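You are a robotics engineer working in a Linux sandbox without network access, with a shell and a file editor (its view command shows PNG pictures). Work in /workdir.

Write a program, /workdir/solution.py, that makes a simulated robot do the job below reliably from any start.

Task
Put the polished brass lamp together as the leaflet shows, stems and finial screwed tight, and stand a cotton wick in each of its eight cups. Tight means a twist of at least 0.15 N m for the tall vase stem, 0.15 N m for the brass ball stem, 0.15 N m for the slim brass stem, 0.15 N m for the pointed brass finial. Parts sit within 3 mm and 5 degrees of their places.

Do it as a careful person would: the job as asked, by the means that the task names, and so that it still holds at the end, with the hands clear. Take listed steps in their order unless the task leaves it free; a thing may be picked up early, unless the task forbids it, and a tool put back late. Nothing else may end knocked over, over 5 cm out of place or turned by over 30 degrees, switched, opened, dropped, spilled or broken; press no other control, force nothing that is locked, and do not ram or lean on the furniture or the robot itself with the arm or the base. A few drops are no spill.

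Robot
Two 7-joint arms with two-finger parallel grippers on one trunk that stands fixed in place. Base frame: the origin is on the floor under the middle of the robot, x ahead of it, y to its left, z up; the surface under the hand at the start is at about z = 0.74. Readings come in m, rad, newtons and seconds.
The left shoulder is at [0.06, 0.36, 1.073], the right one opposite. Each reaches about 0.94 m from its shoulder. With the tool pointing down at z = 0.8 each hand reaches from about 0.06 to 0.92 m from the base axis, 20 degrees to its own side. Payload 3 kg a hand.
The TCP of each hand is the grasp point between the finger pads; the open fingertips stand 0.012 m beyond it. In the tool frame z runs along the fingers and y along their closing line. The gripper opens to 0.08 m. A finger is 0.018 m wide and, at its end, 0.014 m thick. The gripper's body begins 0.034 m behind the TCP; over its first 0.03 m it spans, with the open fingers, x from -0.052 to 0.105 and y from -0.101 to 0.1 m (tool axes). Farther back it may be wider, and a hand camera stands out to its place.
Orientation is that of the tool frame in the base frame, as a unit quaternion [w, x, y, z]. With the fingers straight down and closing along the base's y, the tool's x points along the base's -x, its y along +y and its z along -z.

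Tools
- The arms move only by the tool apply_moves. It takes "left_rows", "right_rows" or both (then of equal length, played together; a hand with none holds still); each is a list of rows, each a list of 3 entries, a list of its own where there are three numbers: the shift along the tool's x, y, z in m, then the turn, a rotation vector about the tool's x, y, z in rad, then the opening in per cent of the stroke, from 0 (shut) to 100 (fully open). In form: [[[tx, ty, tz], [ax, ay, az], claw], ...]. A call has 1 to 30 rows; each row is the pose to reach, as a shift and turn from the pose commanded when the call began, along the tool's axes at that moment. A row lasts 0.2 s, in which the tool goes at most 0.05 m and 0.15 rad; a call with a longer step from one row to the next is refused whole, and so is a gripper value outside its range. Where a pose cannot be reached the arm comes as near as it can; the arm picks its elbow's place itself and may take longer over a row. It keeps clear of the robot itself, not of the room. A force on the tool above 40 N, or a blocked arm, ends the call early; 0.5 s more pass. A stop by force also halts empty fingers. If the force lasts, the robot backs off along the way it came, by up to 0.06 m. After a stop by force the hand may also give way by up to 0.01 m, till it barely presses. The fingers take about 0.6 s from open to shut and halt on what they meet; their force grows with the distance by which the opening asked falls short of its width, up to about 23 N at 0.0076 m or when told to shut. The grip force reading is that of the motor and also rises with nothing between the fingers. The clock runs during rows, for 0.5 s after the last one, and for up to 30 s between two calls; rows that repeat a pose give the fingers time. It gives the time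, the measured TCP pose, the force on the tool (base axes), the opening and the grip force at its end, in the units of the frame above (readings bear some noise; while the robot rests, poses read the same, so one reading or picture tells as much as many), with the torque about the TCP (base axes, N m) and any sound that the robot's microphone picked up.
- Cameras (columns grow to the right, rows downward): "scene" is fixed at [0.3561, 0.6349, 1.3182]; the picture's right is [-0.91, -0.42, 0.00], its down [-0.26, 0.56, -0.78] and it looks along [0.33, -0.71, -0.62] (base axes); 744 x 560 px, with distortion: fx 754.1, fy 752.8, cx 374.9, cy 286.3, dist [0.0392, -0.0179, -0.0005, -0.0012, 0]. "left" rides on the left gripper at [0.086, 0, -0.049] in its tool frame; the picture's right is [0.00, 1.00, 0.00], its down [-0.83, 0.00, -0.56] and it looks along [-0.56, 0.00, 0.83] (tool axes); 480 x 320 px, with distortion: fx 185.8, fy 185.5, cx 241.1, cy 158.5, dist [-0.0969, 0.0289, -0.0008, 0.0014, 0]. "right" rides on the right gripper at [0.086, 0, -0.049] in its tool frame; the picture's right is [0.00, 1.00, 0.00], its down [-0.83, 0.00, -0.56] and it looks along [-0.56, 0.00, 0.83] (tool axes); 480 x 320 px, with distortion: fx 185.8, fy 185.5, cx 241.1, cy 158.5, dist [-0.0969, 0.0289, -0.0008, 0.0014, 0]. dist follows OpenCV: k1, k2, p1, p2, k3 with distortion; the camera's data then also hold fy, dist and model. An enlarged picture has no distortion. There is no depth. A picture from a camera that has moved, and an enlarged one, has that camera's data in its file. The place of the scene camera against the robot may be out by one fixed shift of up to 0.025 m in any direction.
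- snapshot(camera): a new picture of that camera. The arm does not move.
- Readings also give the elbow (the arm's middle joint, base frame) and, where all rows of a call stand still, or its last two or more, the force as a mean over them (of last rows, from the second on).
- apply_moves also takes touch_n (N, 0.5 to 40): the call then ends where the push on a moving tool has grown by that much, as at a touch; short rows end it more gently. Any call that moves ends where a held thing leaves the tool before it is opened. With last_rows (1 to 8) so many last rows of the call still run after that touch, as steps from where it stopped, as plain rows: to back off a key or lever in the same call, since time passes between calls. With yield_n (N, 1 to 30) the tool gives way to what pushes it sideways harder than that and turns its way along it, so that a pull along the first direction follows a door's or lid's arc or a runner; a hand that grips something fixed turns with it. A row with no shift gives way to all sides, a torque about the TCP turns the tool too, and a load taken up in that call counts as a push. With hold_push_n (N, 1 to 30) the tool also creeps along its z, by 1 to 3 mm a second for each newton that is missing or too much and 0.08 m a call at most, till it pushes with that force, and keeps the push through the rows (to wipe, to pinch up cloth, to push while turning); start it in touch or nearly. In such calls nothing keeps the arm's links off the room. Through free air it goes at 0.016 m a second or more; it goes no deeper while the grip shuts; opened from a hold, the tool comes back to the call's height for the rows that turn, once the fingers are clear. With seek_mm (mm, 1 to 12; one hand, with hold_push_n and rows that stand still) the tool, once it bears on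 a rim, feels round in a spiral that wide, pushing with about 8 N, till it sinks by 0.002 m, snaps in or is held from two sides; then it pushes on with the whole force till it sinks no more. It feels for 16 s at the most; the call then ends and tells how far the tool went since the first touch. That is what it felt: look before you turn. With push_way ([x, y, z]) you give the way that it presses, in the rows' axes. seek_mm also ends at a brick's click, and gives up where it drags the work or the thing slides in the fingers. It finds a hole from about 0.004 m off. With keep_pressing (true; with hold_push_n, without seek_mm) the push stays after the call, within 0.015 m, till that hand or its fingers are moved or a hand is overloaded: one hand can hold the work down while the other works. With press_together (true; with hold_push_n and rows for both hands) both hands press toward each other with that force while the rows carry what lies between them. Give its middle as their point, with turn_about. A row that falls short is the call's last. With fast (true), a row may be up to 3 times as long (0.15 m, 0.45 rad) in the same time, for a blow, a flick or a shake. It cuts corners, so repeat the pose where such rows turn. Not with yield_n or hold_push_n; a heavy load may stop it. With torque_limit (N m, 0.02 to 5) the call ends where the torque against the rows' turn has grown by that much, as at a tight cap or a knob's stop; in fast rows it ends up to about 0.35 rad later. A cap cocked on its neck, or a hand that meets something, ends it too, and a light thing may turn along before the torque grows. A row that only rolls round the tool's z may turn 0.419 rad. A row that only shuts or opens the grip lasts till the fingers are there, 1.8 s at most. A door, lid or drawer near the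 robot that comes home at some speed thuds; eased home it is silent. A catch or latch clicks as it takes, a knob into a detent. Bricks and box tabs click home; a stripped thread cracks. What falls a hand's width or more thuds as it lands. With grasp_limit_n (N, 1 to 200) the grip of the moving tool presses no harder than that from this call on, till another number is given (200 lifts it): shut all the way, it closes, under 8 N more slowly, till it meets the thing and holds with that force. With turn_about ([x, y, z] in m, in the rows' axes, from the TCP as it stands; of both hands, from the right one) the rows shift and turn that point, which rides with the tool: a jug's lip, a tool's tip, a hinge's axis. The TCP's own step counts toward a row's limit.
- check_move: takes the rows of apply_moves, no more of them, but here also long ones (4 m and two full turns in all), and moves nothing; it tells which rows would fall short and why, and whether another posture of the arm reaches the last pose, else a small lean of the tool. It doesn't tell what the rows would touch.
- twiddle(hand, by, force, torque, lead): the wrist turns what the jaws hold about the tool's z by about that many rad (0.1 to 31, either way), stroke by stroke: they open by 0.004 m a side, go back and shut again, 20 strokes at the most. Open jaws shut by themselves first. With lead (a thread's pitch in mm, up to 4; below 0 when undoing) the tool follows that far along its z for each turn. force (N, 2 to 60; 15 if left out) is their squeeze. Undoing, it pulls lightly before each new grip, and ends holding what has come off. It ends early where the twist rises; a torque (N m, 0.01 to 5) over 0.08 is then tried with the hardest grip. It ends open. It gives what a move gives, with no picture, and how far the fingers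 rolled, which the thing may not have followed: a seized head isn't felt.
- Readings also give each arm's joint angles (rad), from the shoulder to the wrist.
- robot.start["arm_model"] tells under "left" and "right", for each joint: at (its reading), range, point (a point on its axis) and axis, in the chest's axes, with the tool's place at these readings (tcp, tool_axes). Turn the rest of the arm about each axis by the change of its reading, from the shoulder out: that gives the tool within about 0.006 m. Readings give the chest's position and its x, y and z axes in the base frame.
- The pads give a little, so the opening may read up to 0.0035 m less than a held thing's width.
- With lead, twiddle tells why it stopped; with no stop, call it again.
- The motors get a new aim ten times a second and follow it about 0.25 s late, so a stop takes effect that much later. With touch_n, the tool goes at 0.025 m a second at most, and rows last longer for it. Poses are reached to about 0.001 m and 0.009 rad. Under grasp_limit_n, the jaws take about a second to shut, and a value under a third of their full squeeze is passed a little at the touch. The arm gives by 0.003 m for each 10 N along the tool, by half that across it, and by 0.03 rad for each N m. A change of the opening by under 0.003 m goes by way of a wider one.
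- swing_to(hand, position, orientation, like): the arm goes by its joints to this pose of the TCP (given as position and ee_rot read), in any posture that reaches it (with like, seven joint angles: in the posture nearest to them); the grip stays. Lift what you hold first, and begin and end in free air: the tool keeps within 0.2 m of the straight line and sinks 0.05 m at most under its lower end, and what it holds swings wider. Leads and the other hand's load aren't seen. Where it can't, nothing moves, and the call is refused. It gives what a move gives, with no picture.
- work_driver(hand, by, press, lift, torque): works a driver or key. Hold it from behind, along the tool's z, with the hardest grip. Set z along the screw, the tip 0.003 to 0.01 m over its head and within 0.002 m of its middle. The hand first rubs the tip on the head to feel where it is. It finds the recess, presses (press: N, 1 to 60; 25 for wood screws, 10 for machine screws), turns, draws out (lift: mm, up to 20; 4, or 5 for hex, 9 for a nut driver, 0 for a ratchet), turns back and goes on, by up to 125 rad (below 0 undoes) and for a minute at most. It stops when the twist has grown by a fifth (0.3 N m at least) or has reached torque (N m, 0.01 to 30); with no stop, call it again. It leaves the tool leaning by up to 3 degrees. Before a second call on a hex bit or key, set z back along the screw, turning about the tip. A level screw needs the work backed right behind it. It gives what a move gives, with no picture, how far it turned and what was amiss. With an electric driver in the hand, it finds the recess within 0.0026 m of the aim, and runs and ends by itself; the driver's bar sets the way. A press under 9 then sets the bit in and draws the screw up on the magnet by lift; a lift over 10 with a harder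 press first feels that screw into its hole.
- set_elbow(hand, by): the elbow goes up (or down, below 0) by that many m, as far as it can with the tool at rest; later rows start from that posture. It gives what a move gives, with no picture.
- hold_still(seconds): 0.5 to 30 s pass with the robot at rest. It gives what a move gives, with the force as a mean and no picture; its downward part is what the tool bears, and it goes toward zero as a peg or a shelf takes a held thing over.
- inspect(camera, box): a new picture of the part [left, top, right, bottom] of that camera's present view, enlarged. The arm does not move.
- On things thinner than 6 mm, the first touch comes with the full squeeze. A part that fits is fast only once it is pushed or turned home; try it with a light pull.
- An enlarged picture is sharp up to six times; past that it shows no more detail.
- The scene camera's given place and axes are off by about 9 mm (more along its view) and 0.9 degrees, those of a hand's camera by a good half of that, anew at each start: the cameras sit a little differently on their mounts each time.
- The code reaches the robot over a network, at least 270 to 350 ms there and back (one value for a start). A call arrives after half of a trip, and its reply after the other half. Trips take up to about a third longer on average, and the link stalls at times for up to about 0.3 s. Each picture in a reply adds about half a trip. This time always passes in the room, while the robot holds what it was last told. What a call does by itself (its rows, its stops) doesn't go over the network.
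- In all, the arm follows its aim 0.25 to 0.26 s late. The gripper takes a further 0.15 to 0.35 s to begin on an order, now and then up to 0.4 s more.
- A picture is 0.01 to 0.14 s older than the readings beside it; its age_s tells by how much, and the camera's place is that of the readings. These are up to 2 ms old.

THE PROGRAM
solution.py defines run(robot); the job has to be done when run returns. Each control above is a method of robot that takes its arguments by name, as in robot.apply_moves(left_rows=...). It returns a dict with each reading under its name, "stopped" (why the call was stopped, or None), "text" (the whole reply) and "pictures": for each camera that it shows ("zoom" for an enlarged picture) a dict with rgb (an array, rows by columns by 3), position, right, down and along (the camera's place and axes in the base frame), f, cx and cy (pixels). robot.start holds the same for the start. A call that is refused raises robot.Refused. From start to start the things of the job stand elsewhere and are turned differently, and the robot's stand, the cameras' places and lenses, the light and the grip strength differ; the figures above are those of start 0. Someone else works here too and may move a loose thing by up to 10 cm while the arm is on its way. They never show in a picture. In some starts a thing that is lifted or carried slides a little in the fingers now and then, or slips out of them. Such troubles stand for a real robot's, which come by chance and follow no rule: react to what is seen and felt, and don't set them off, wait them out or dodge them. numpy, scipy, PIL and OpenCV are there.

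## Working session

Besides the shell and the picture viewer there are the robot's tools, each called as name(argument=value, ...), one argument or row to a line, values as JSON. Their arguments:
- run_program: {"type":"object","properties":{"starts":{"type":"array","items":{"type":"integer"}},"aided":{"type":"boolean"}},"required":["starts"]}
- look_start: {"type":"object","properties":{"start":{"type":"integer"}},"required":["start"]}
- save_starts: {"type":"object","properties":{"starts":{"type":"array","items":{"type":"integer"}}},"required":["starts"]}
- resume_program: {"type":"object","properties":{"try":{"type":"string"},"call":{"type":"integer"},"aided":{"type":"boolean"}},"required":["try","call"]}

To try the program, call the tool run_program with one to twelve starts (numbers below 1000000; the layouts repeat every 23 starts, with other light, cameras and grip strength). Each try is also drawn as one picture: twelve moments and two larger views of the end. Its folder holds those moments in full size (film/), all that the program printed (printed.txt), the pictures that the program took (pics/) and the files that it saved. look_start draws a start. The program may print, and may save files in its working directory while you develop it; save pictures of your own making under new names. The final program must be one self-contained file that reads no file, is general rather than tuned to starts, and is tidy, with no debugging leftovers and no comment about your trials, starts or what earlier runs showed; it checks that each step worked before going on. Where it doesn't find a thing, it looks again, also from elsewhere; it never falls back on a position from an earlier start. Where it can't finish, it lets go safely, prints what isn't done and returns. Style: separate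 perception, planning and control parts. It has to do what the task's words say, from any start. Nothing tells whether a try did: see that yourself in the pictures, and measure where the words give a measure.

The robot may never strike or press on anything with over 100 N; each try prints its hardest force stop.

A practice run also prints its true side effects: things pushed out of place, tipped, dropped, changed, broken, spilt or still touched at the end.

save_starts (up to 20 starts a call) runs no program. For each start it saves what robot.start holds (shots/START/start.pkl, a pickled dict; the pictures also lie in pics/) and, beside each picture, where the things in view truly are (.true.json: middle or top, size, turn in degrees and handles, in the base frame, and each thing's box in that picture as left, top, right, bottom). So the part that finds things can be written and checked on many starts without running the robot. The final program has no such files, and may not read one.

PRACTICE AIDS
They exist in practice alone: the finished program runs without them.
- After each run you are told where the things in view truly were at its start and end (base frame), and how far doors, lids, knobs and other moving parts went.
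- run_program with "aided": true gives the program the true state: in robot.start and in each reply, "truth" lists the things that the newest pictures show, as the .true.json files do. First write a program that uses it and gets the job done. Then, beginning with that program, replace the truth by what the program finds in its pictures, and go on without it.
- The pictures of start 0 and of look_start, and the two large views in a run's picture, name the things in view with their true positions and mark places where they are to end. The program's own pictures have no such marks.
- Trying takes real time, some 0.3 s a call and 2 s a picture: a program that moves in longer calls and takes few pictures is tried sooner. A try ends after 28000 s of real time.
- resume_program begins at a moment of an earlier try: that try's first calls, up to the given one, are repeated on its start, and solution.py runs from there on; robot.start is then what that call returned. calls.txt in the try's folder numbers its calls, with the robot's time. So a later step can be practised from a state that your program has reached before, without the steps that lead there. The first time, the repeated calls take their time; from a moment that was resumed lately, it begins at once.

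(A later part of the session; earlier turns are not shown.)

View /workdir/tmp/a.png

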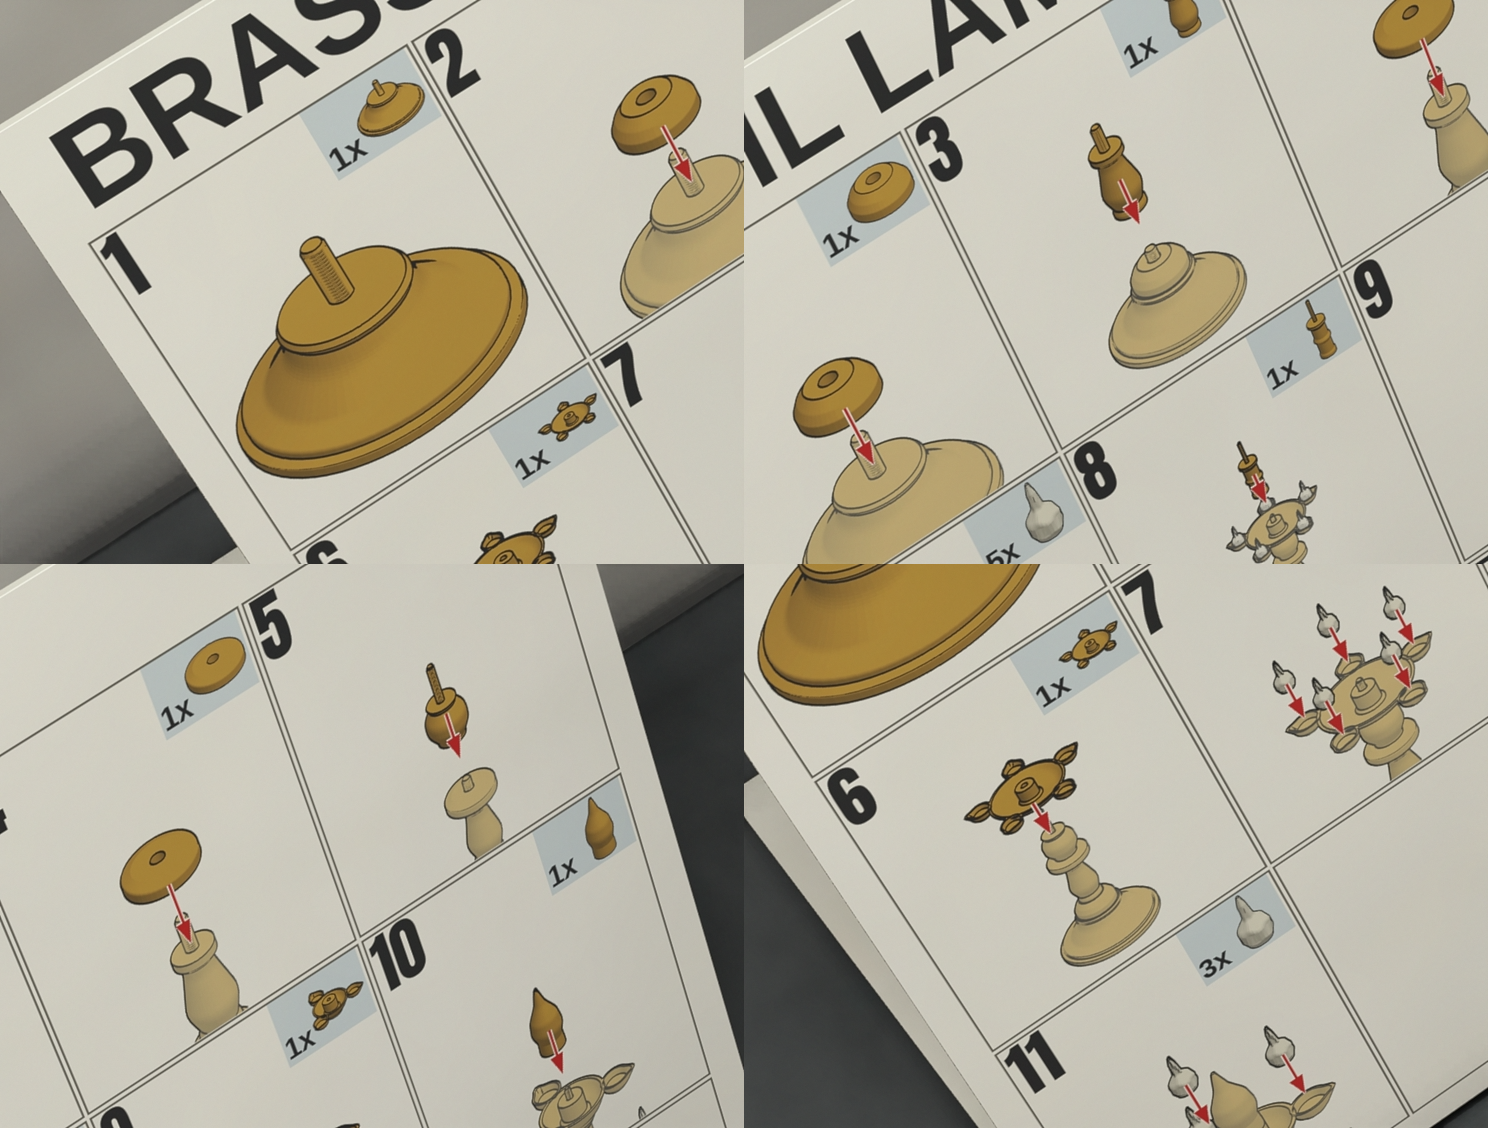

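View /workdir/tmp/b.png

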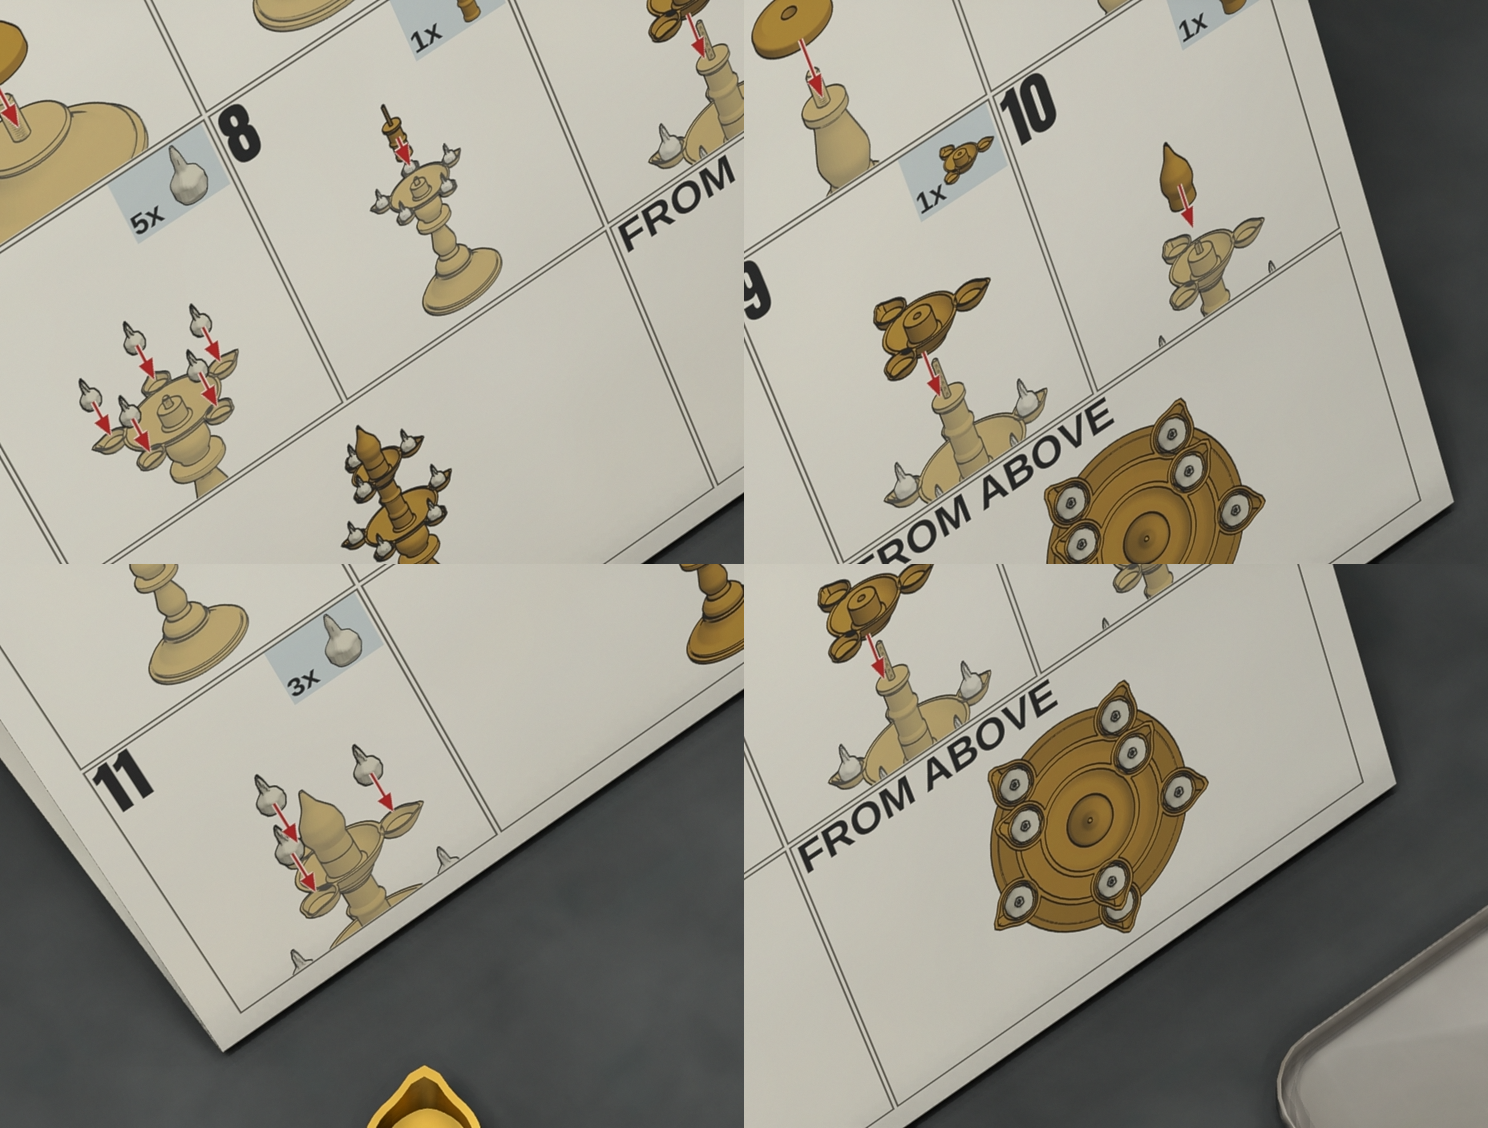

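```bash
cd /workdir; cat > solution.py <<'EOF'
import pickle, numpy as np, cv2
from PIL import Image
def proj(p,X):
    d=np.array(X)-p['position']; c=np.array([d@p['right'],d@p['down'],d@p['along']])
    x,y=c[0]/c[2],c[1]/c[2]; r2=x*x+y*y; k=p['dist']; s=1+k[0]*r2+k[1]*r2*r2
    return p['cx']+p['f']*x*s, p['cy']+p['fy']*y*s, c[2]
def run(robot):
    robot.apply_moves(left_rows=[[[0,0,-0.04*i],[0,0,0],100] for i in range(1,6)],right_rows=[[[0,0,-0.04*i],[0,0,0],100] for i in range(1,6)])
    s=robot.start['pictures']['scene']
    out=[]
    nw=0
    for t in robot.start['truth']:
        if 'wick' in t['name']:
            nw+=1
            if nw>3: continue
        u,v,z=proj(s,t['centre'])
        if not(0<u<744 and 0<v<560): continue
        h=max(46,0.62*max(t['size'])*s['f']/z+10)
        b=[int(max(0,u-h*1.33)),int(max(0,v-h)),int(min(744,u+h*1.33)),int(min(560,v+h))]
        r=robot.inspect(camera='scene',box=b)
        out.append((t,r['pictures']['zoom']))
    pickle.dump(out,open('zooms.pkl','wb'))
EOF
```

```text
(no output)
```

run_program(
  starts=[8,16],
  aided=true,
)

```text
start 8: the program ran to its end; ended at 9 s after 12 calls; force stops 0; side effects: none; picture: runs/004_start8/film.png
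truly, at the start (base frame, m): brass lamp foot middle [0.645, -0.042, 0.778], turned 92.0 degrees; brass bell collar middle [0.519, 0.152, 0.75], turned 132.0 degrees; flat brass ring middle [0.463, -0.138, 0.747], turned -160.0 degrees; five-cup oil dish middle [0.763, 0.298, 0.754], turned 93.0 degrees; three-cup oil dish middle [0.551, 0.352, 0.754], turned -35.0 degrees; cotton wick middle [0.749, 0.016, 0.757], turned 7.0 degrees; cotton wick middle [0.799, -0.239, 0.757], turned -97.0 degrees; cotton wick middle [0.518, -0.06, 0.757], turned 15.0 degrees; cotton wick middle [0.597, -0.223, 0.757], turned -5.0 degrees; cotton wick middle [0.626, -0.303, 0.757], turned -33.0 degrees; cotton wick middle [0.789, -0.016, 0.757], turned 39.0 degrees; cotton wick middle [0.691, -0.407, 0.757], turned 82.0 degrees; cotton wick middle [0.622, -0.187, 0.757], turned -175.0 degrees; tall vase stem middle [0.393, -0.039, 0.785], turned 147.0 degrees; brass ball stem middle [0.518, -0.343, 0.779], turned 77.0 degrees; slim brass stem middle [0.388, 0.179, 0.79], turned -75.0 degrees
truly, at the end (base frame, m): brass lamp foot middle [0.645, -0.042, 0.778], turned 92.0 degrees; brass bell collar middle [0.519, 0.152, 0.75], turned 132.0 degrees; flat brass ring middle [0.463, -0.138, 0.747], turned -160.0 degrees; five-cup oil dish middle [0.763, 0.298, 0.754], turned 93.0 degrees; three-cup oil dish middle [0.551, 0.352, 0.754], turned -35.0 degrees; cotton wick middle [0.749, 0.016, 0.757], turned 7.0 degrees; cotton wick middle [0.799, -0.239, 0.757], turned -97.0 degrees; cotton wick middle [0.518, -0.06, 0.757], turned 15.0 degrees; cotton wick middle [0.597, -0.223, 0.757], turned -5.0 degrees; cotton wick middle [0.626, -0.303, 0.757], turned -33.0 degrees; cotton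 wick middle [0.789, -0.016, 0.757], turned 39.0 degrees; cotton wick middle [0.691, -0.407, 0.757], turned 82.0 degrees; cotton wick middle [0.622, -0.187, 0.757], turned -175.0 degrees; tall vase stem middle [0.393, -0.039, 0.785], turned 147.0 degrees; brass ball stem middle [0.518, -0.343, 0.779], turned 77.0 degrees; slim brass stem middle [0.388, 0.179, 0.79], turned -75.0 degrees

start 16: the program ran to its end; ended at 8 s after 12 calls; force stops 0; side effects: none; picture: runs/004_start16/film.png
truly, at the start (base frame, m): brass lamp foot middle [0.703, -0.094, 0.778], turned 90.0 degrees; brass bell collar middle [0.509, 0.064, 0.75], turned 178.0 degrees; flat brass ring middle [0.453, -0.24, 0.747], turned -39.0 degrees; five-cup oil dish middle [0.703, 0.068, 0.754], turned -90.0 degrees; three-cup oil dish middle [0.568, 0.228, 0.754], turned -89.0 degrees; cotton wick middle [0.546, -0.136, 0.757], turned 61.0 degrees; cotton wick middle [0.443, -0.152, 0.757], turned 93.0 degrees; cotton wick middle [0.789, -0.196, 0.757], turned -144.0 degrees; cotton wick middle [0.563, -0.235, 0.757], turned -4.0 degrees; cotton wick middle [0.8, -0.004, 0.757], turned 169.0 degrees; cotton wick middle [0.588, -0.436, 0.757], turned 103.0 degrees; cotton wick middle [0.742, -0.504, 0.757], turned 51.0 degrees; cotton wick middle [0.61, -0.274, 0.757], turned -39.0 degrees; tall vase stem middle [0.573, -0.045, 0.785], turned -142.0 degrees; brass ball stem middle [0.554, -0.344, 0.779], turned -160.0 degrees; slim brass stem middle [0.826, 0.175, 0.79], turned 44.0 degrees
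truly, at the end (base frame, m): brass lamp foot middle [0.703, -0.094, 0.778], turned 90.0 degrees; brass bell collar middle [0.509, 0.064, 0.75], turned 178.0 degrees; flat brass ring middle [0.453, -0.24, 0.747], turned -39.0 degrees; five-cup oil dish middle [0.703, 0.068, 0.754], turned -90.0 degrees; three-cup oil dish middle [0.568, 0.228, 0.754], turned -89.0 degrees; cotton wick middle [0.546, -0.136, 0.757], turned 61.0 degrees; cotton wick middle [0.443, -0.152, 0.757], turned 93.0 degrees; cotton wick middle [0.789, -0.196, 0.757], turned -144.0 degrees; cotton wick middle [0.563, -0.235, 0.757], turned -4.0 degrees; cotton wick middle [0.8, -0.004, 0.757], turned 169.0 degrees; cotton wick middle [0.588, -0.436, 0.757], turned 103.0 degrees; cotton wick middle [0.742, -0.504, 0.757], turned 51.0 degrees; cotton wick middle [0.61, -0.274, 0.757], turned -39.0 degrees; tall vase stem middle [0.573, -0.045, 0.785], turned -142.0 degrees; brass ball stem middle [0.554, -0.344, 0.779], turned -160.0 degrees; slim brass stem middle [0.826, 0.175, 0.79], turned 44.0 degrees
```

```bash
cd /workdir; python3 -c "
import pickle
from PIL import Image
for s in (8,16):
    z=pickle.load(open(f'runs/004_start{s}/zooms.pkl','rb'))
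    im=Image.new('RGB',(744*3,564*3))
    z=[a for a in z if 'wick' not in a[0]['name']]+[a for a in z if 'wick' in a[0]['name']][:1]
    for i,(t,p) in enumerate(z): im.paste(Image.fromarray(p['rgb']),((i%3)*744,(i//3)*564))
    im.save(f'tmp/z{s}.png')
"
```

```text
(no output)
```

View /workdir/tmp/z8.png

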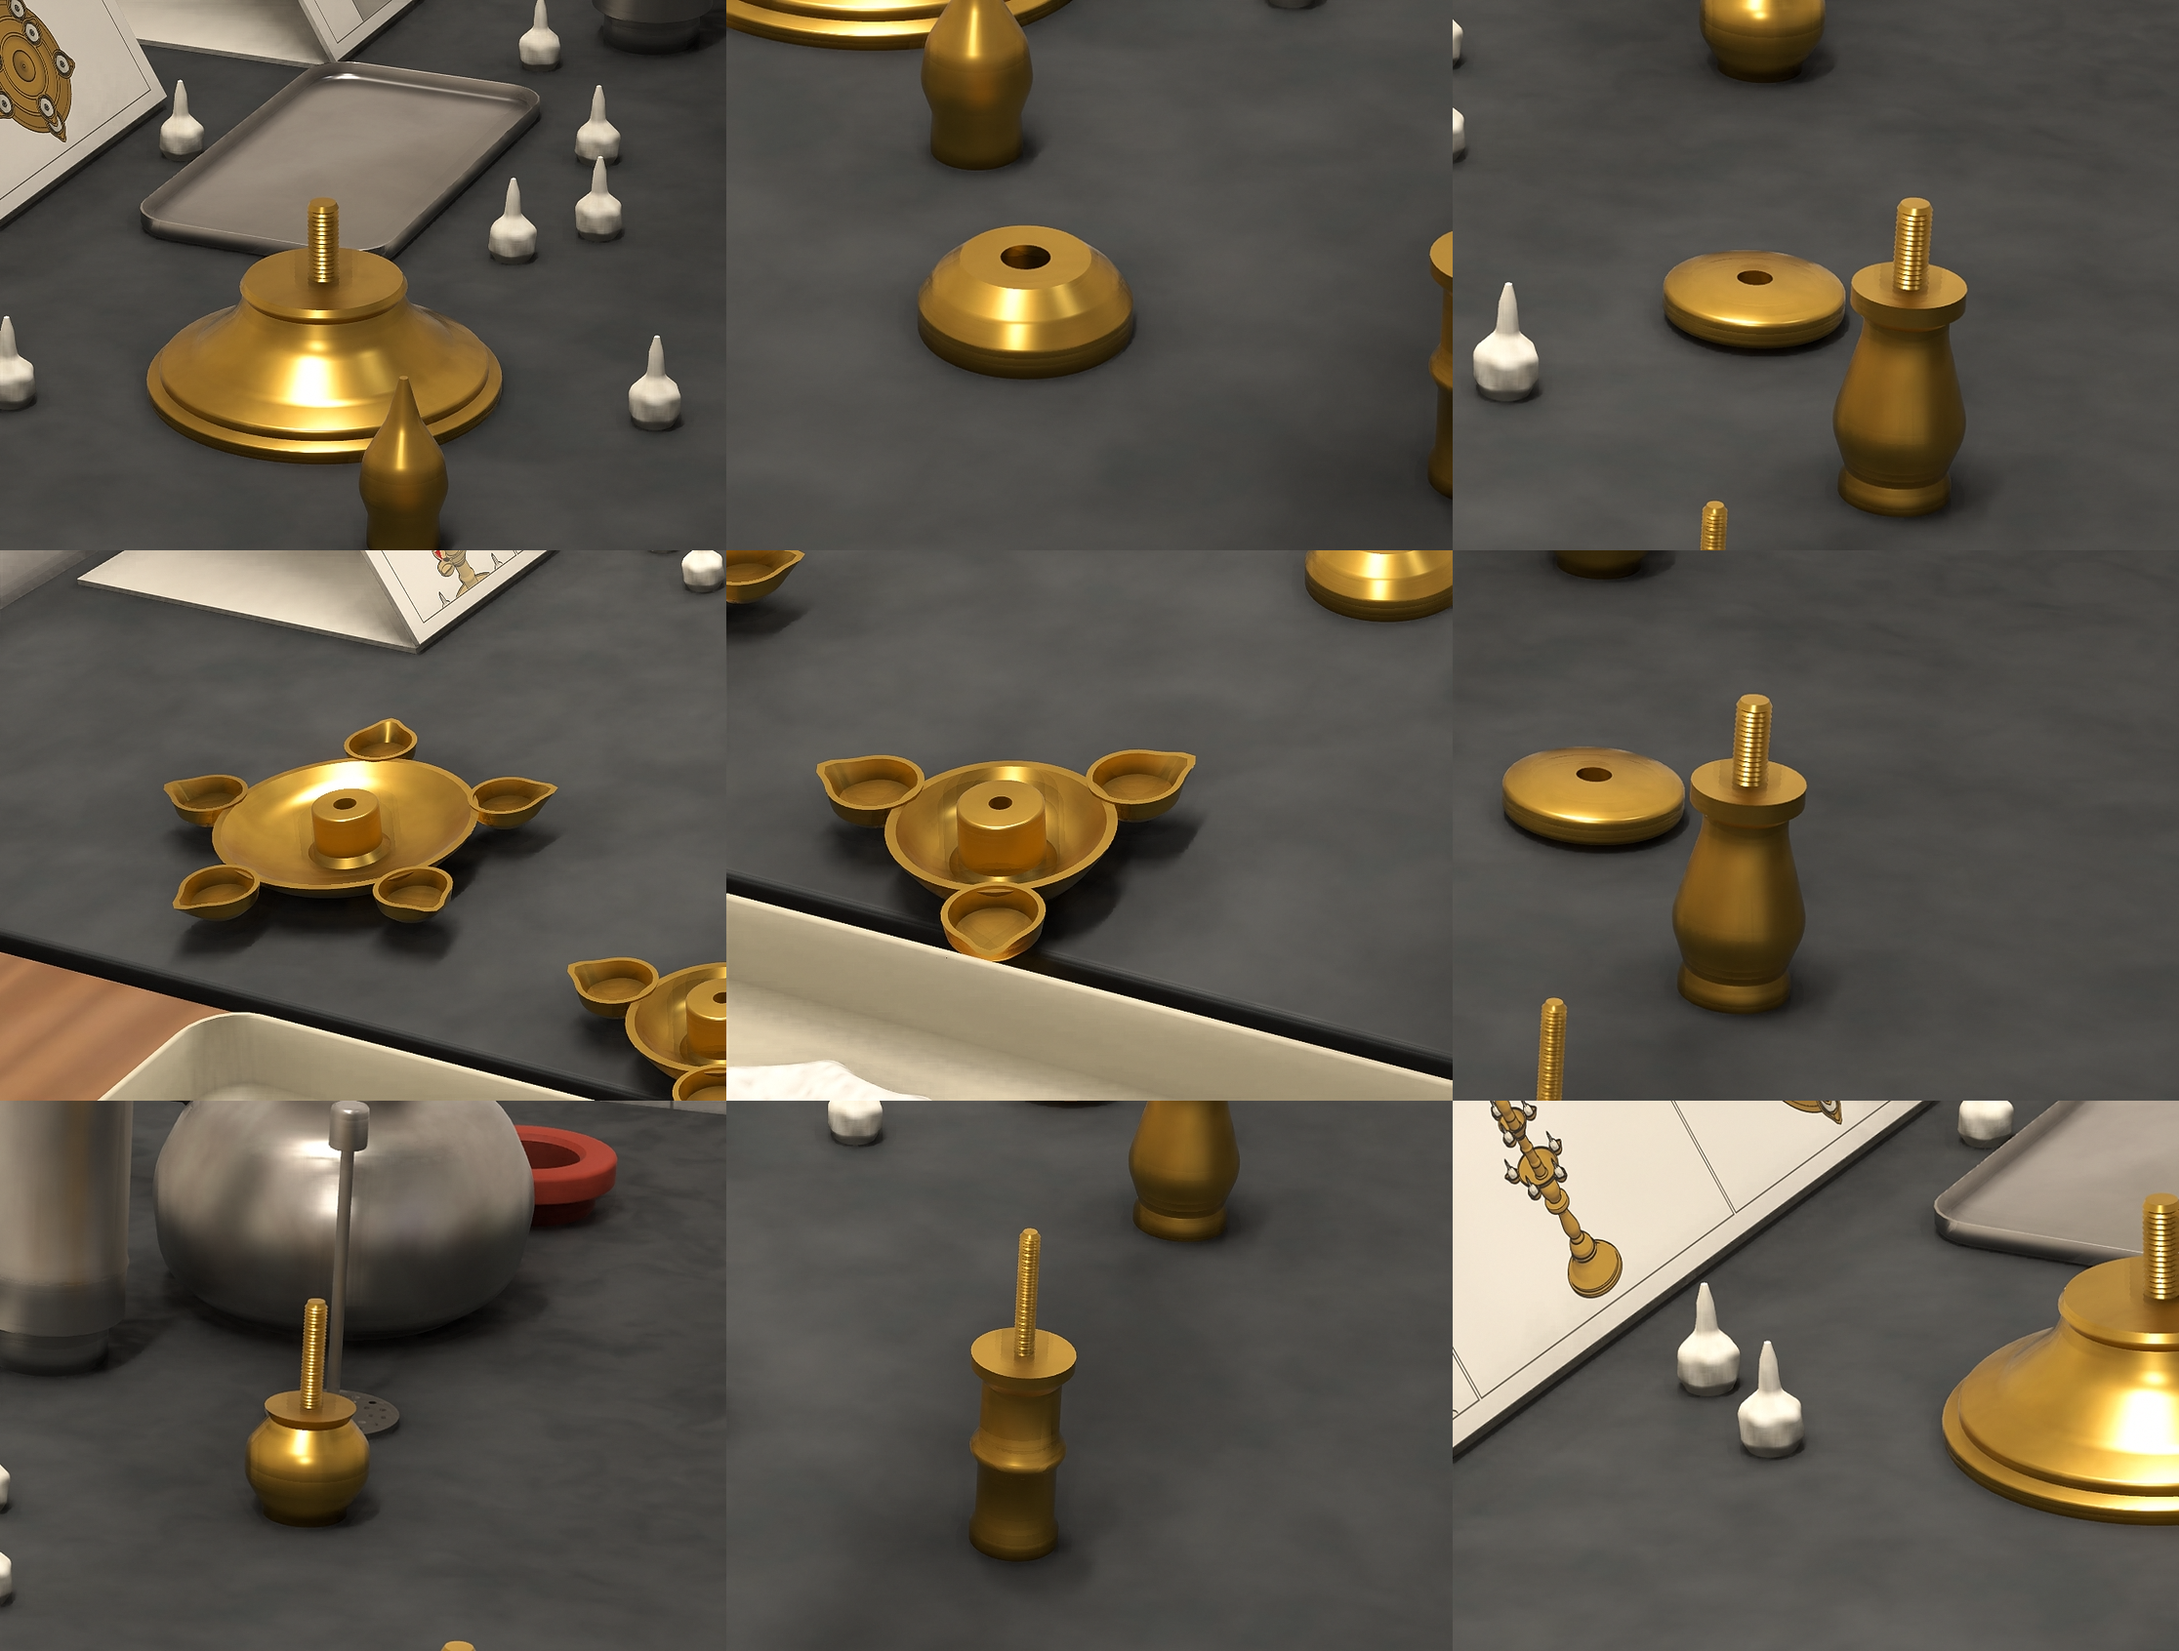

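View /workdir/tmp/z16.png

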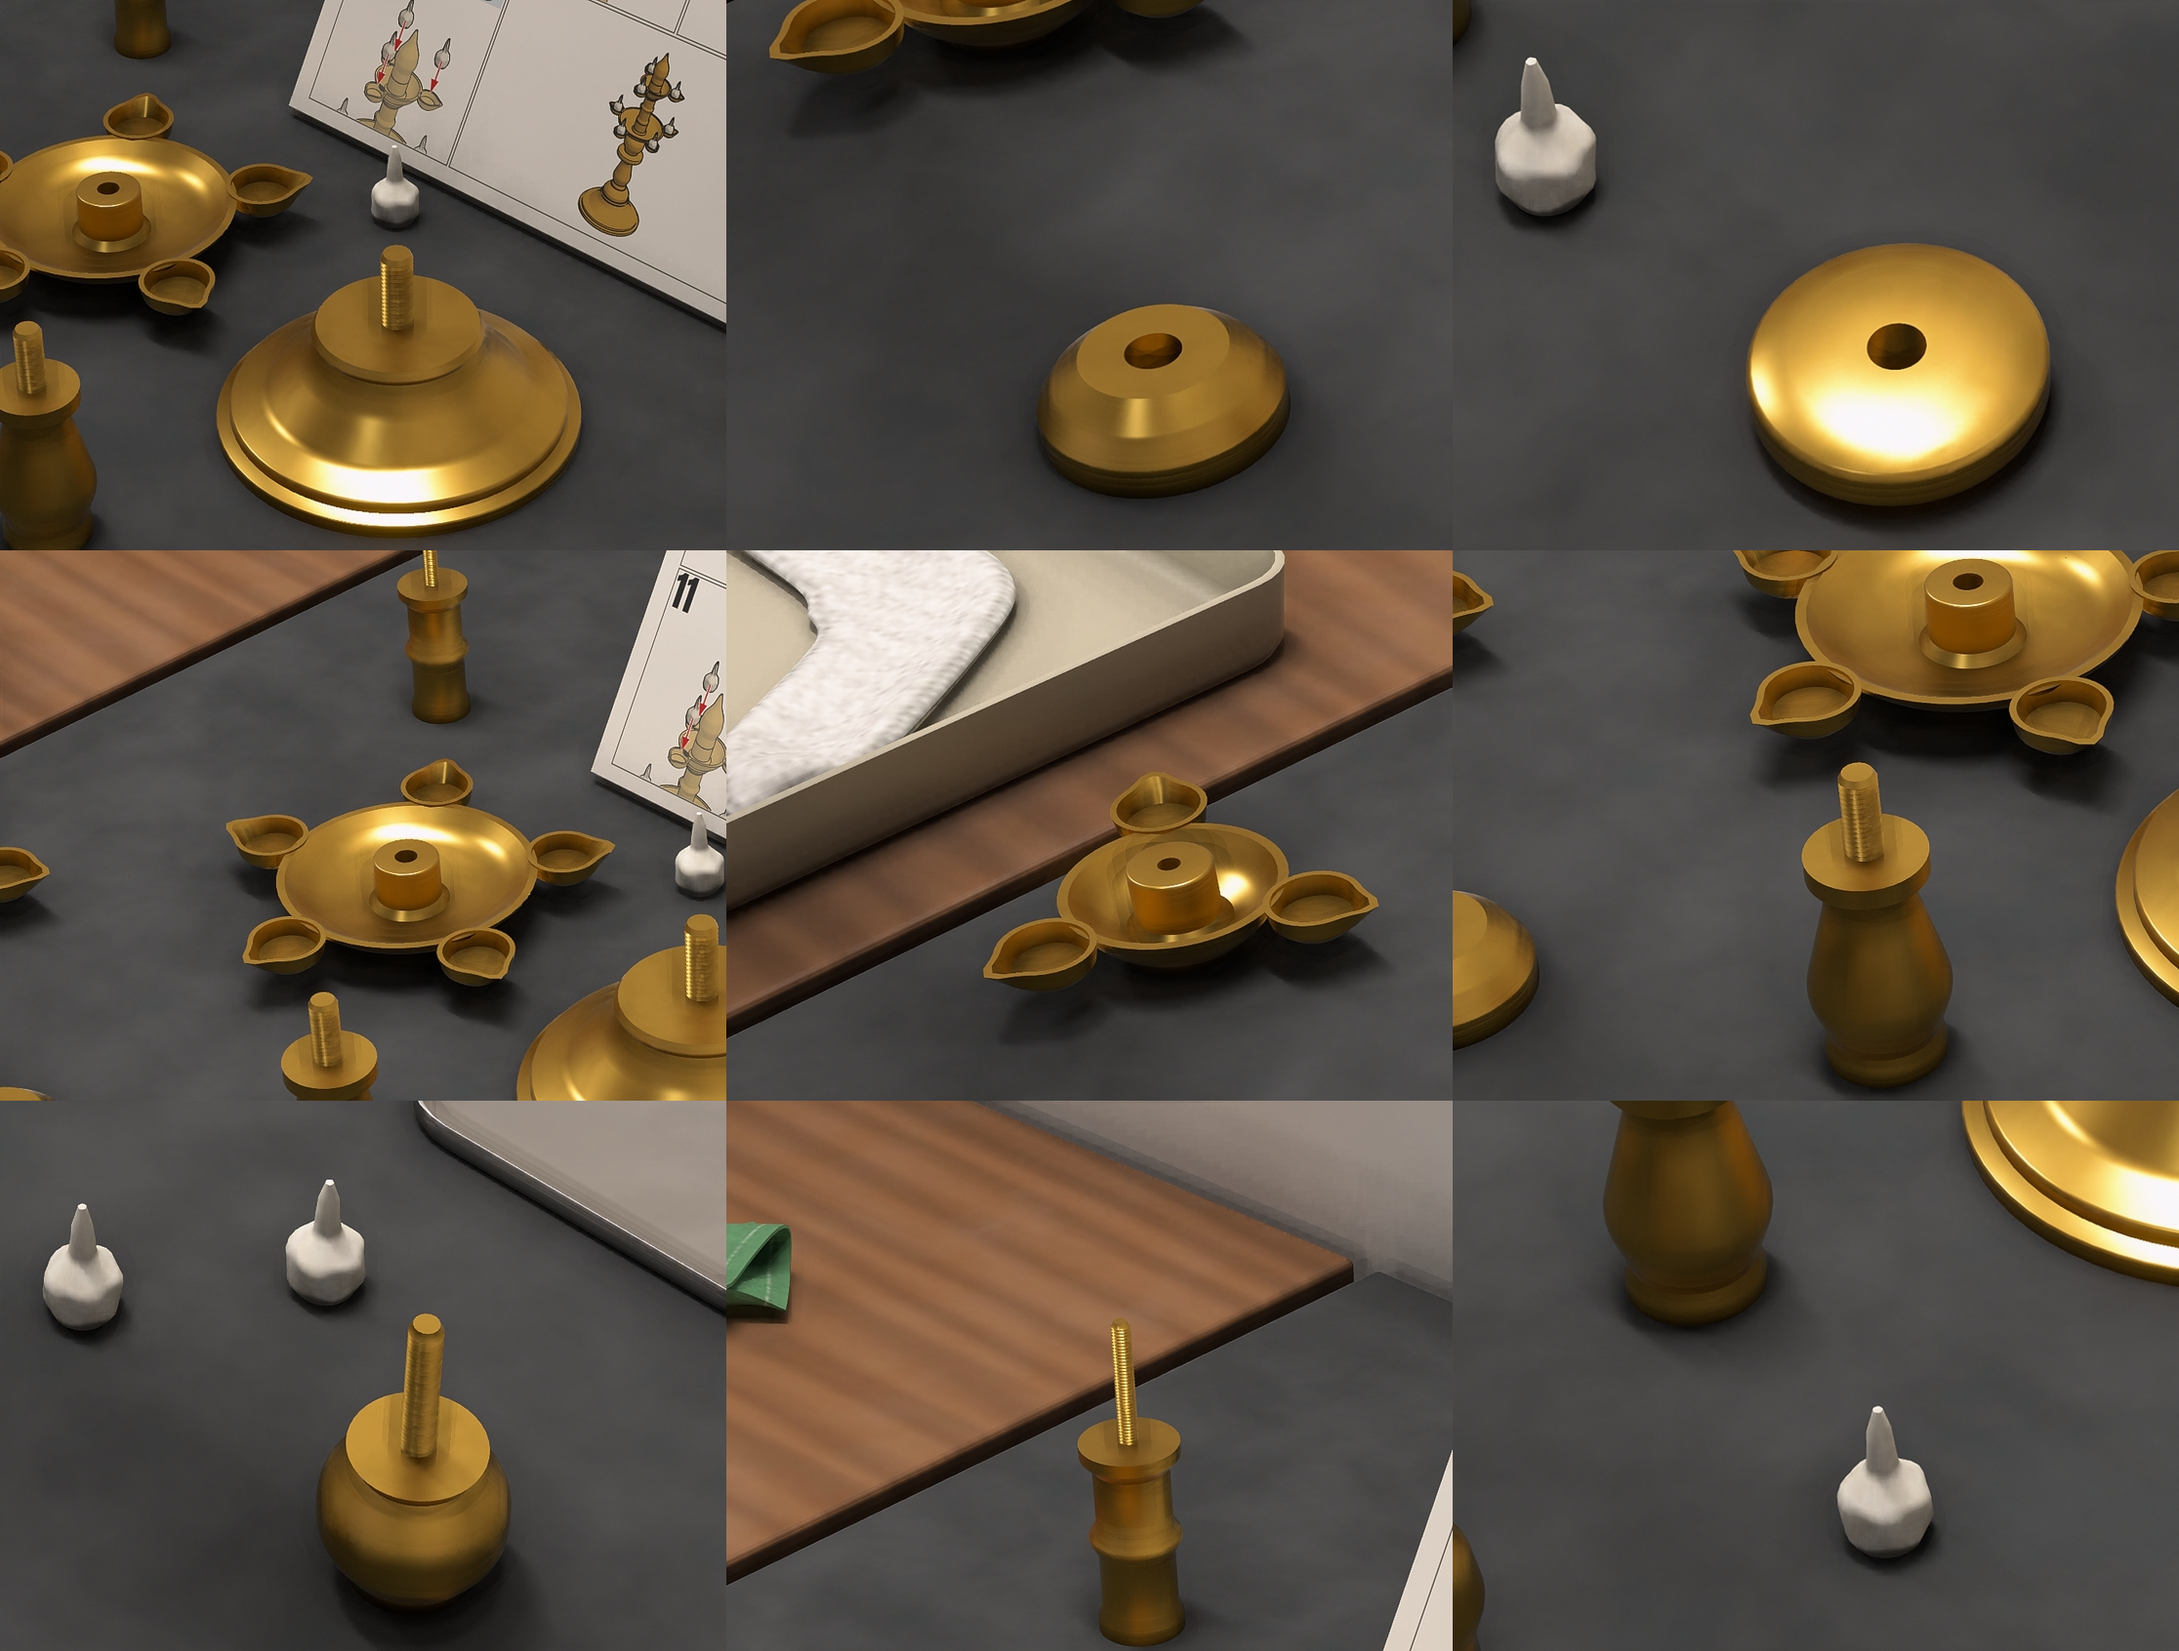

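```bash
mkdir -p /workdir/dev; cd /workdir/dev; cat > base0.py <<'EOF'
import pickle, numpy as np, cv2
from scipy.spatial.transform import Rotation as Rot
R0=np.diag([-1.,1.,-1.])
def ori(yaw=0.,pitch=0.,roll=0.):
    return Rot.from_euler('ZYX',[yaw,-pitch,roll]).as_matrix()@R0
def proj(p,X):
    d=np.array(X)-p['position']; c=np.array([d@p['right'],d@p['down'],d@p['along']])
    x,y=c[0]/c[2],c[1]/c[2]; r2=x*x+y*y; k=p['dist']; s=1+k[0]*r2+k[1]*r2*r2
    return p['cx']+p['f']*x*s, p['cy']+p['fy']*y*s, c[2]
SHOTS=[]
class Arm:
    def __init__(s,robot,side,st):
        s.r=robot; s.side=side; s.st=st; s.claw=st[side+'_grip_width']/0.08*100 if st[side+'_grip_force']<2 else 0
        s.claw=min(100,s.claw)
    @property
    def p(s): return np.array(s.st[s.side+'_position'])
    @property
    def R(s):
        w,x,y,z=s.st[s.side+'_ee_rot']; return Rot.from_quat([x,y,z,w]).as_matrix()
    def upd(s,r,tag='',full=False):
        s.st.update({k:v for k,v in r.items() if k!='pictures'})
        g=lambda k:s.st[s.side+'_'+k]
        print(tag,s.side[0],'t',r.get('time'),g('position'),g('ee_rot'),'F',g('ft_force'),'T',g('ft_torque'),'w',g('grip_width'),g('grip_force'),'STOP '+r['stopped'] if r['stopped'] else '')
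        ex=[l for l in r['text'].split('\n') if not l.startswith(('time','left_','right_','chest')) and 'joints allow' not in l]
        if ex: print('     >>',ex)
        return r
    def call(s,rows,tag='',**kw):
        return s.upd(s.r.apply_moves(**{s.side+'_rows':rows},**kw),tag)
    def go(s,p=None,R=None,claw=None,step=0.04,tag='',**kw):
        p=s.p if p is None else np.array(p); R=s.R if R is None else R
        if claw is not None: s.claw=claw
        d=s.R.T@(p-s.p); a=Rot.from_matrix(s.R.T@R).as_rotvec()
        n=int(max(1,np.ceil(np.linalg.norm(d)/step),np.ceil(np.linalg.norm(a)/0.14)))
        return s.call([[list(d*i/n),list(a*i/n),s.claw] for i in range(1,n+1)],tag,**kw)
    def go2(s,p,R=None,**kw):
        R=s.R if R is None else R
        s.go(p,R,**kw); return s.go(p,R,tag='  fine')
    def grip(s,claw,**kw):
        s.claw=claw
        return s.call([[[0,0,0],[0,0,0],claw]],'grip',**kw)
    def shot(s,X=None,size=0.1,tag='',cam=None):
        cam=cam or s.side
        if X is None: r=s.r.snapshot(camera=cam); pic=r['pictures'][cam]
        else:
            c=dict(s.r.cams[cam])
            if cam!='scene':
                w,x,y,z=s.st[cam+'_ee_rot']; R=Rot.from_quat([x,y,z,w]).as_matrix()
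                c['position']=np.array(s.st[cam+'_position'])+R@c['position']
                for k in('right','down','along'): c[k]=R@c[k]
            u,v,z=proj(c,X); h=size/2*c['f']/z; H,W=c['rgb'].shape[:2]
            u=np.clip(u,10,W-10); v=np.clip(v,10,H-10)
            r=s.r.inspect(camera=cam,box=[int(max(0,u-h*1.4)),int(max(0,v-h)),int(min(W,u+h*1.4)),int(min(H,v+h))]); pic=r['pictures']['zoom']
        SHOTS.append(dict(tag=tag,cam=cam,pic=pic,st={k:v for k,v in s.st.items() if k not in('pictures','truth')},truth=r.get('truth')))
        pickle.dump(SHOTS,open('shots.pkl','wb'))
        return r
def setup(robot):
    st=dict(robot.start)
    robot.cams={}
    pics=dict(st['pictures'])
    for c in('scene','left','right'):
        if c not in pics: pics[c]=robot.snapshot(camera=c)['pictures'][c]
        p=dict(pics[c])
        if c!='scene':
            w,x,y,z=st[c+'_ee_rot']; R=Rot.from_quat([x,y,z,w]).as_matrix()
            p['position']=R.T@(p['position']-np.array(st[c+'_position']))
            for k in('right','down','along'): p[k]=R.T@p[k]
        robot.cams[c]=p
    return Arm(robot,'left',st),Arm(robot,'right',st)
def find(truth,name):
    for t in truth or []:
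        if name in t['name']: return t
def show(r,*names):
    for t in r.get('truth') or []:
        if any(n in t['name'] for n in names): print('   TRUE',t)
EOF
cat > e1.py <<'EOF'
def run(robot):
    L,R=setup(robot)
    T=robot.start['truth']
    foot=np.array(find(T,'foot')['centre'][:2]); col=np.array(find(T,'collar')['centre'][:2]); vase=np.array(find(T,'vase')['centre'][:2])
    D=ori()
    R.go([0.45,-0.35,1.0],D)
    L.go2([*col,0.86],D)
    L.shot(tag='above collar'); L.shot([*col,0.75],0.09,'collar')
    L.go([*col,0.80],D); L.shot(tag='above collar')
    L.go2([*col,0.7535],D,step=0.02,touch_n=5)
    L.shot(tag='at collar')
    L.grip(0)
    L.go([*col,0.86],D,step=0.02)
    show(L.shot(tag='collar held'),'collar')
    L.upd(robot.hold_still(seconds=1),'hold')
    L.go2([*foot,0.84],D)
    show(L.shot(tag='collar over'),'collar','foot')
    show(L.shot([*foot,0.81],0.12,'collar over',cam='scene'),'collar')
    L.go([*foot,0.79],D,step=0.005,touch_n=4)
    show(L.shot([*foot,0.81],0.12,'collar down',cam='scene'),'collar','foot')
    L.grip(100)
    L.go([*foot,0.90],D)
    show(L.shot([*foot,0.81],0.12,'collar let go',cam='scene'),'collar','foot')
    L.go([0.5,0.3,0.95],D)
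    R.go2([*vase,0.87],D); R.shot(tag='above vase')
    R.go2([*vase,0.80],D,step=0.02,touch_n=5)
    R.grip(0)
    R.go([*vase,0.90],D,step=0.02)
    show(R.shot(tag='vase held'),'vase')
    R.upd(robot.hold_still(seconds=1),'hold')
    R.go2([*foot,0.885],D)
    show(R.shot([*foot,0.84],0.14,'vase over',cam='scene'),'vase','foot')
    R.go([*foot,0.85],D,step=0.003,touch_n=4)
    show(R.shot([*foot,0.84],0.14,'vase down',cam='scene'),'vase','foot')
    for i in range(3):
        r=R.upd(robot.twiddle(hand='right',by=31,force=15,torque=0.25,lead=1.75),'twiddle')
        show(R.shot([*foot,0.84],0.14,'vase twiddled',cam='scene'),'vase','foot','collar')
        if r['stopped']: break
EOF
cat > sheet.py <<'EOF'
import sys,pickle,glob
from PIL import Image,ImageDraw
d=sorted(glob.glob(f'/workdir/runs/*{sys.argv[1]}*'))[-1]
S=pickle.load(open(d+'/shots.pkl','rb'))
idx=eval(sys.argv[2]) if len(sys.argv)>2 else range(len(S))
idx=list(idx); nc=int(sys.argv[3]) if len(sys.argv)>3 else 4
im=Image.new('RGB',(480*nc,320*((len(idx)+nc-1)//nc)))
for k,i in enumerate(idx):
    a=Image.fromarray(S[i]['pic']['rgb']); a.thumbnail((480,320)); ImageDraw.Draw(a).text((3,3),f"{i} {S[i]['tag']}",fill=(0,255,0))
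    im.paste(a,(k%nc*480,k//nc*320))
im.save('/workdir/tmp/sheet.png'); print(d,len(S))
EOF
cat base0.py e1.py > ../solution.py
```

```text
(no output)
```

run_program(
  starts=[8],
  aided=true,
)

```text
start 8: the program ran to its end; ended at 82 s after 40 calls; force stops 0; side effects: none; picture: runs/005_start8/film.png
truly, at the start (base frame, m): brass lamp foot middle [0.645, -0.042, 0.778], turned 92.0 degrees; brass bell collar middle [0.519, 0.152, 0.75], turned 132.0 degrees; flat brass ring middle [0.463, -0.138, 0.747], turned -160.0 degrees; five-cup oil dish middle [0.763, 0.298, 0.754], turned 93.0 degrees; three-cup oil dish middle [0.551, 0.352, 0.754], turned -35.0 degrees; cotton wick middle [0.749, 0.016, 0.757], turned 7.0 degrees; cotton wick middle [0.799, -0.239, 0.757], turned -97.0 degrees; cotton wick middle [0.518, -0.06, 0.757], turned 15.0 degrees; cotton wick middle [0.597, -0.223, 0.757], turned -5.0 degrees; cotton wick middle [0.626, -0.303, 0.757], turned -33.0 degrees; cotton wick middle [0.789, -0.016, 0.757], turned 39.0 degrees; cotton wick middle [0.691, -0.407, 0.757], turned 82.0 degrees; cotton wick middle [0.622, -0.187, 0.757], turned -175.0 degrees; tall vase stem middle [0.393, -0.039, 0.785], turned 147.0 degrees; brass ball stem middle [0.518, -0.343, 0.779], turned 77.0 degrees; slim brass stem middle [0.388, 0.179, 0.79], turned -75.0 degrees
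truly, at the end (base frame, m): brass lamp foot middle [0.645, -0.042, 0.778], turned 92.0 degrees; brass bell collar middle [0.646, -0.041, 0.795], turned 134.0 degrees; flat brass ring middle [0.463, -0.138, 0.747], turned -160.0 degrees; five-cup oil dish middle [0.763, 0.298, 0.754], turned 93.0 degrees; three-cup oil dish middle [0.551, 0.352, 0.754], turned -35.0 degrees; cotton wick middle [0.749, 0.016, 0.757], turned 7.0 degrees; cotton wick middle [0.799, -0.239, 0.757], turned -97.0 degrees; cotton wick middle [0.27, -0.149, 0.757], turned 74.0 degrees; cotton wick middle [0.597, -0.223, 0.757], turned -5.0 degrees; cotton wick middle [0.626, -0.303, 0.757], turned -33.0 degrees; cotton wick middle [0.789, -0.016, 0.757], turned 39.0 degrees; cotton wick middle [0.691, -0.407, 0.757], turned 82.0 degrees; cotton wick middle [0.622, -0.187, 0.757], turned -175.0 degrees; tall vase stem middle [0.301, -0.114, 0.757], turned 33.0 degrees; brass ball stem middle [0.518, -0.343, 0.779], turned 77.0 degrees; slim brass stem middle [0.388, 0.179, 0.79], turned -75.0 degrees
[0.3932, -0.0378, 0.8006] [0.0, 0.0, 1.0, 0.001] F [0.4, -0.5, 0.4] T [0.07, -0.01, -0.01] w 0.0315 27.8 
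 r t 46.8 [0.3931, -0.039, 0.8979] [-0.001, 0.0, 1.0, 0.0] F [-0.1, -0.2, -4.9] T [0.01, 0.05, -0.02] w 0.0315 27.7 
   TRUE {'name': 'tall vase stem', 'centre': [0.393, -0.039, 0.883], 'size': [0.037, 0.036, 0.09], 'yaw': 147.0, 'tilt': 2, 'foot_top_z': [0.837, 0.929]}
hold r t 49.4 [0.393, -0.039, 0.8981] [0.0, 0.0, 1.0, 0.0] F [1.3, -0.3, -3.3] T [0.02, -0.01, -0.02] w 0.0315 27.8 
 r t 52.4 [0.6488, -0.0392, 0.8885] [0.0, 0.0, 1.0, 0.0] F [0.5, -0.6, -3.1] T [-0.02, -0.04, 0.0] w 0.0315 27.8 
  fine r t 53.6 [0.6433, -0.0415, 0.8845] [0.0, 0.0, 1.0, 0.0] F [-1.4, 0.5, -4.0] T [0.02, 0.0, -0.01] w 0.0315 28.0 
   TRUE {'name': 'brass lamp foot', 'centre': [0.645, -0.042, 0.778], 'size': [0.136, 0.136, 0.076], 'yaw': 92.0, 'tilt': 0, 'foot_top_z': [0.74, 0.816]}
   TRUE {'name': 'tall vase stem', 'centre': [0.643, -0.042, 0.869], 'size': [0.037, 0.036, 0.09], 'yaw': 147.0, 'tilt': 2, 'foot_top_z': [0.823, 0.915]}
 r t 56.2 [0.6412, -0.043, 0.8762] [0.0, 0.0, 1.0, 0.0] F [-0.1, 1.1, -2.9] T [0.03, 0.06, -0.01] w 0.0315 28.0 STOP stopped in row 5 (right hand): the force on the tool changed by as much as was asked; the commanded pose now lies on the row's line, as far along as the tool got
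     >> ["stopped in row 5 (right hand): the force on the tool changed by as much as was asked; the commanded pose now lies on the row's line, as far along as the tool got"]
   TRUE {'name': 'brass lamp foot', 'centre': [0.645, -0.042, 0.778], 'size': [0.136, 0.136, 0.076], 'yaw': 92.0, 'tilt': 0, 'foot_top_z': [0.74, 0.816]}
   TRUE {'name': 'tall vase stem', 'centre': [0.642, -0.043, 0.861], 'size': [0.037, 0.036, 0.09], 'yaw': 147.0, 'tilt': 2, 'foot_top_z': [0.816, 0.907]}
twiddle r t 80.7 [0.6411, -0.0422, 0.8731] [0.0, -0.641, 0.767, -0.001] F [0.2, 0.0, 0.2] T [-0.01, 0.0, 0.0] w 0.0001 22.3 STOP the grip shut on nothing
     >> ['fingers rolled: 1.745', 'strokes: 2', 'stopped: the grip shut on nothing']
   TRUE {'name': 'brass lamp foot', 'centre': [0.645, -0.042, 0.778], 'size': [0.136, 0.136, 0.076], 'yaw': 92.0, 'tilt': 0, 'foot_top_z': [0.74, 0.816]}
   TRUE {'name': 'brass bell collar', 'centre': [0.646, -0.041, 0.795], 'size': [0.056, 0.056, 0.02], 'yaw': 134.0, 'tilt': 0, 'foot_top_z': [0.785, 0.805]}
   TRUE {'name': 'tall vase stem', 'centre': [0.301, -0.114, 0.757], 'size': [0.037, 0.036, 0.09], 'yaw': 33.0, 'tilt': 94, 'foot_top_z': [0.729, 0.786]}
```

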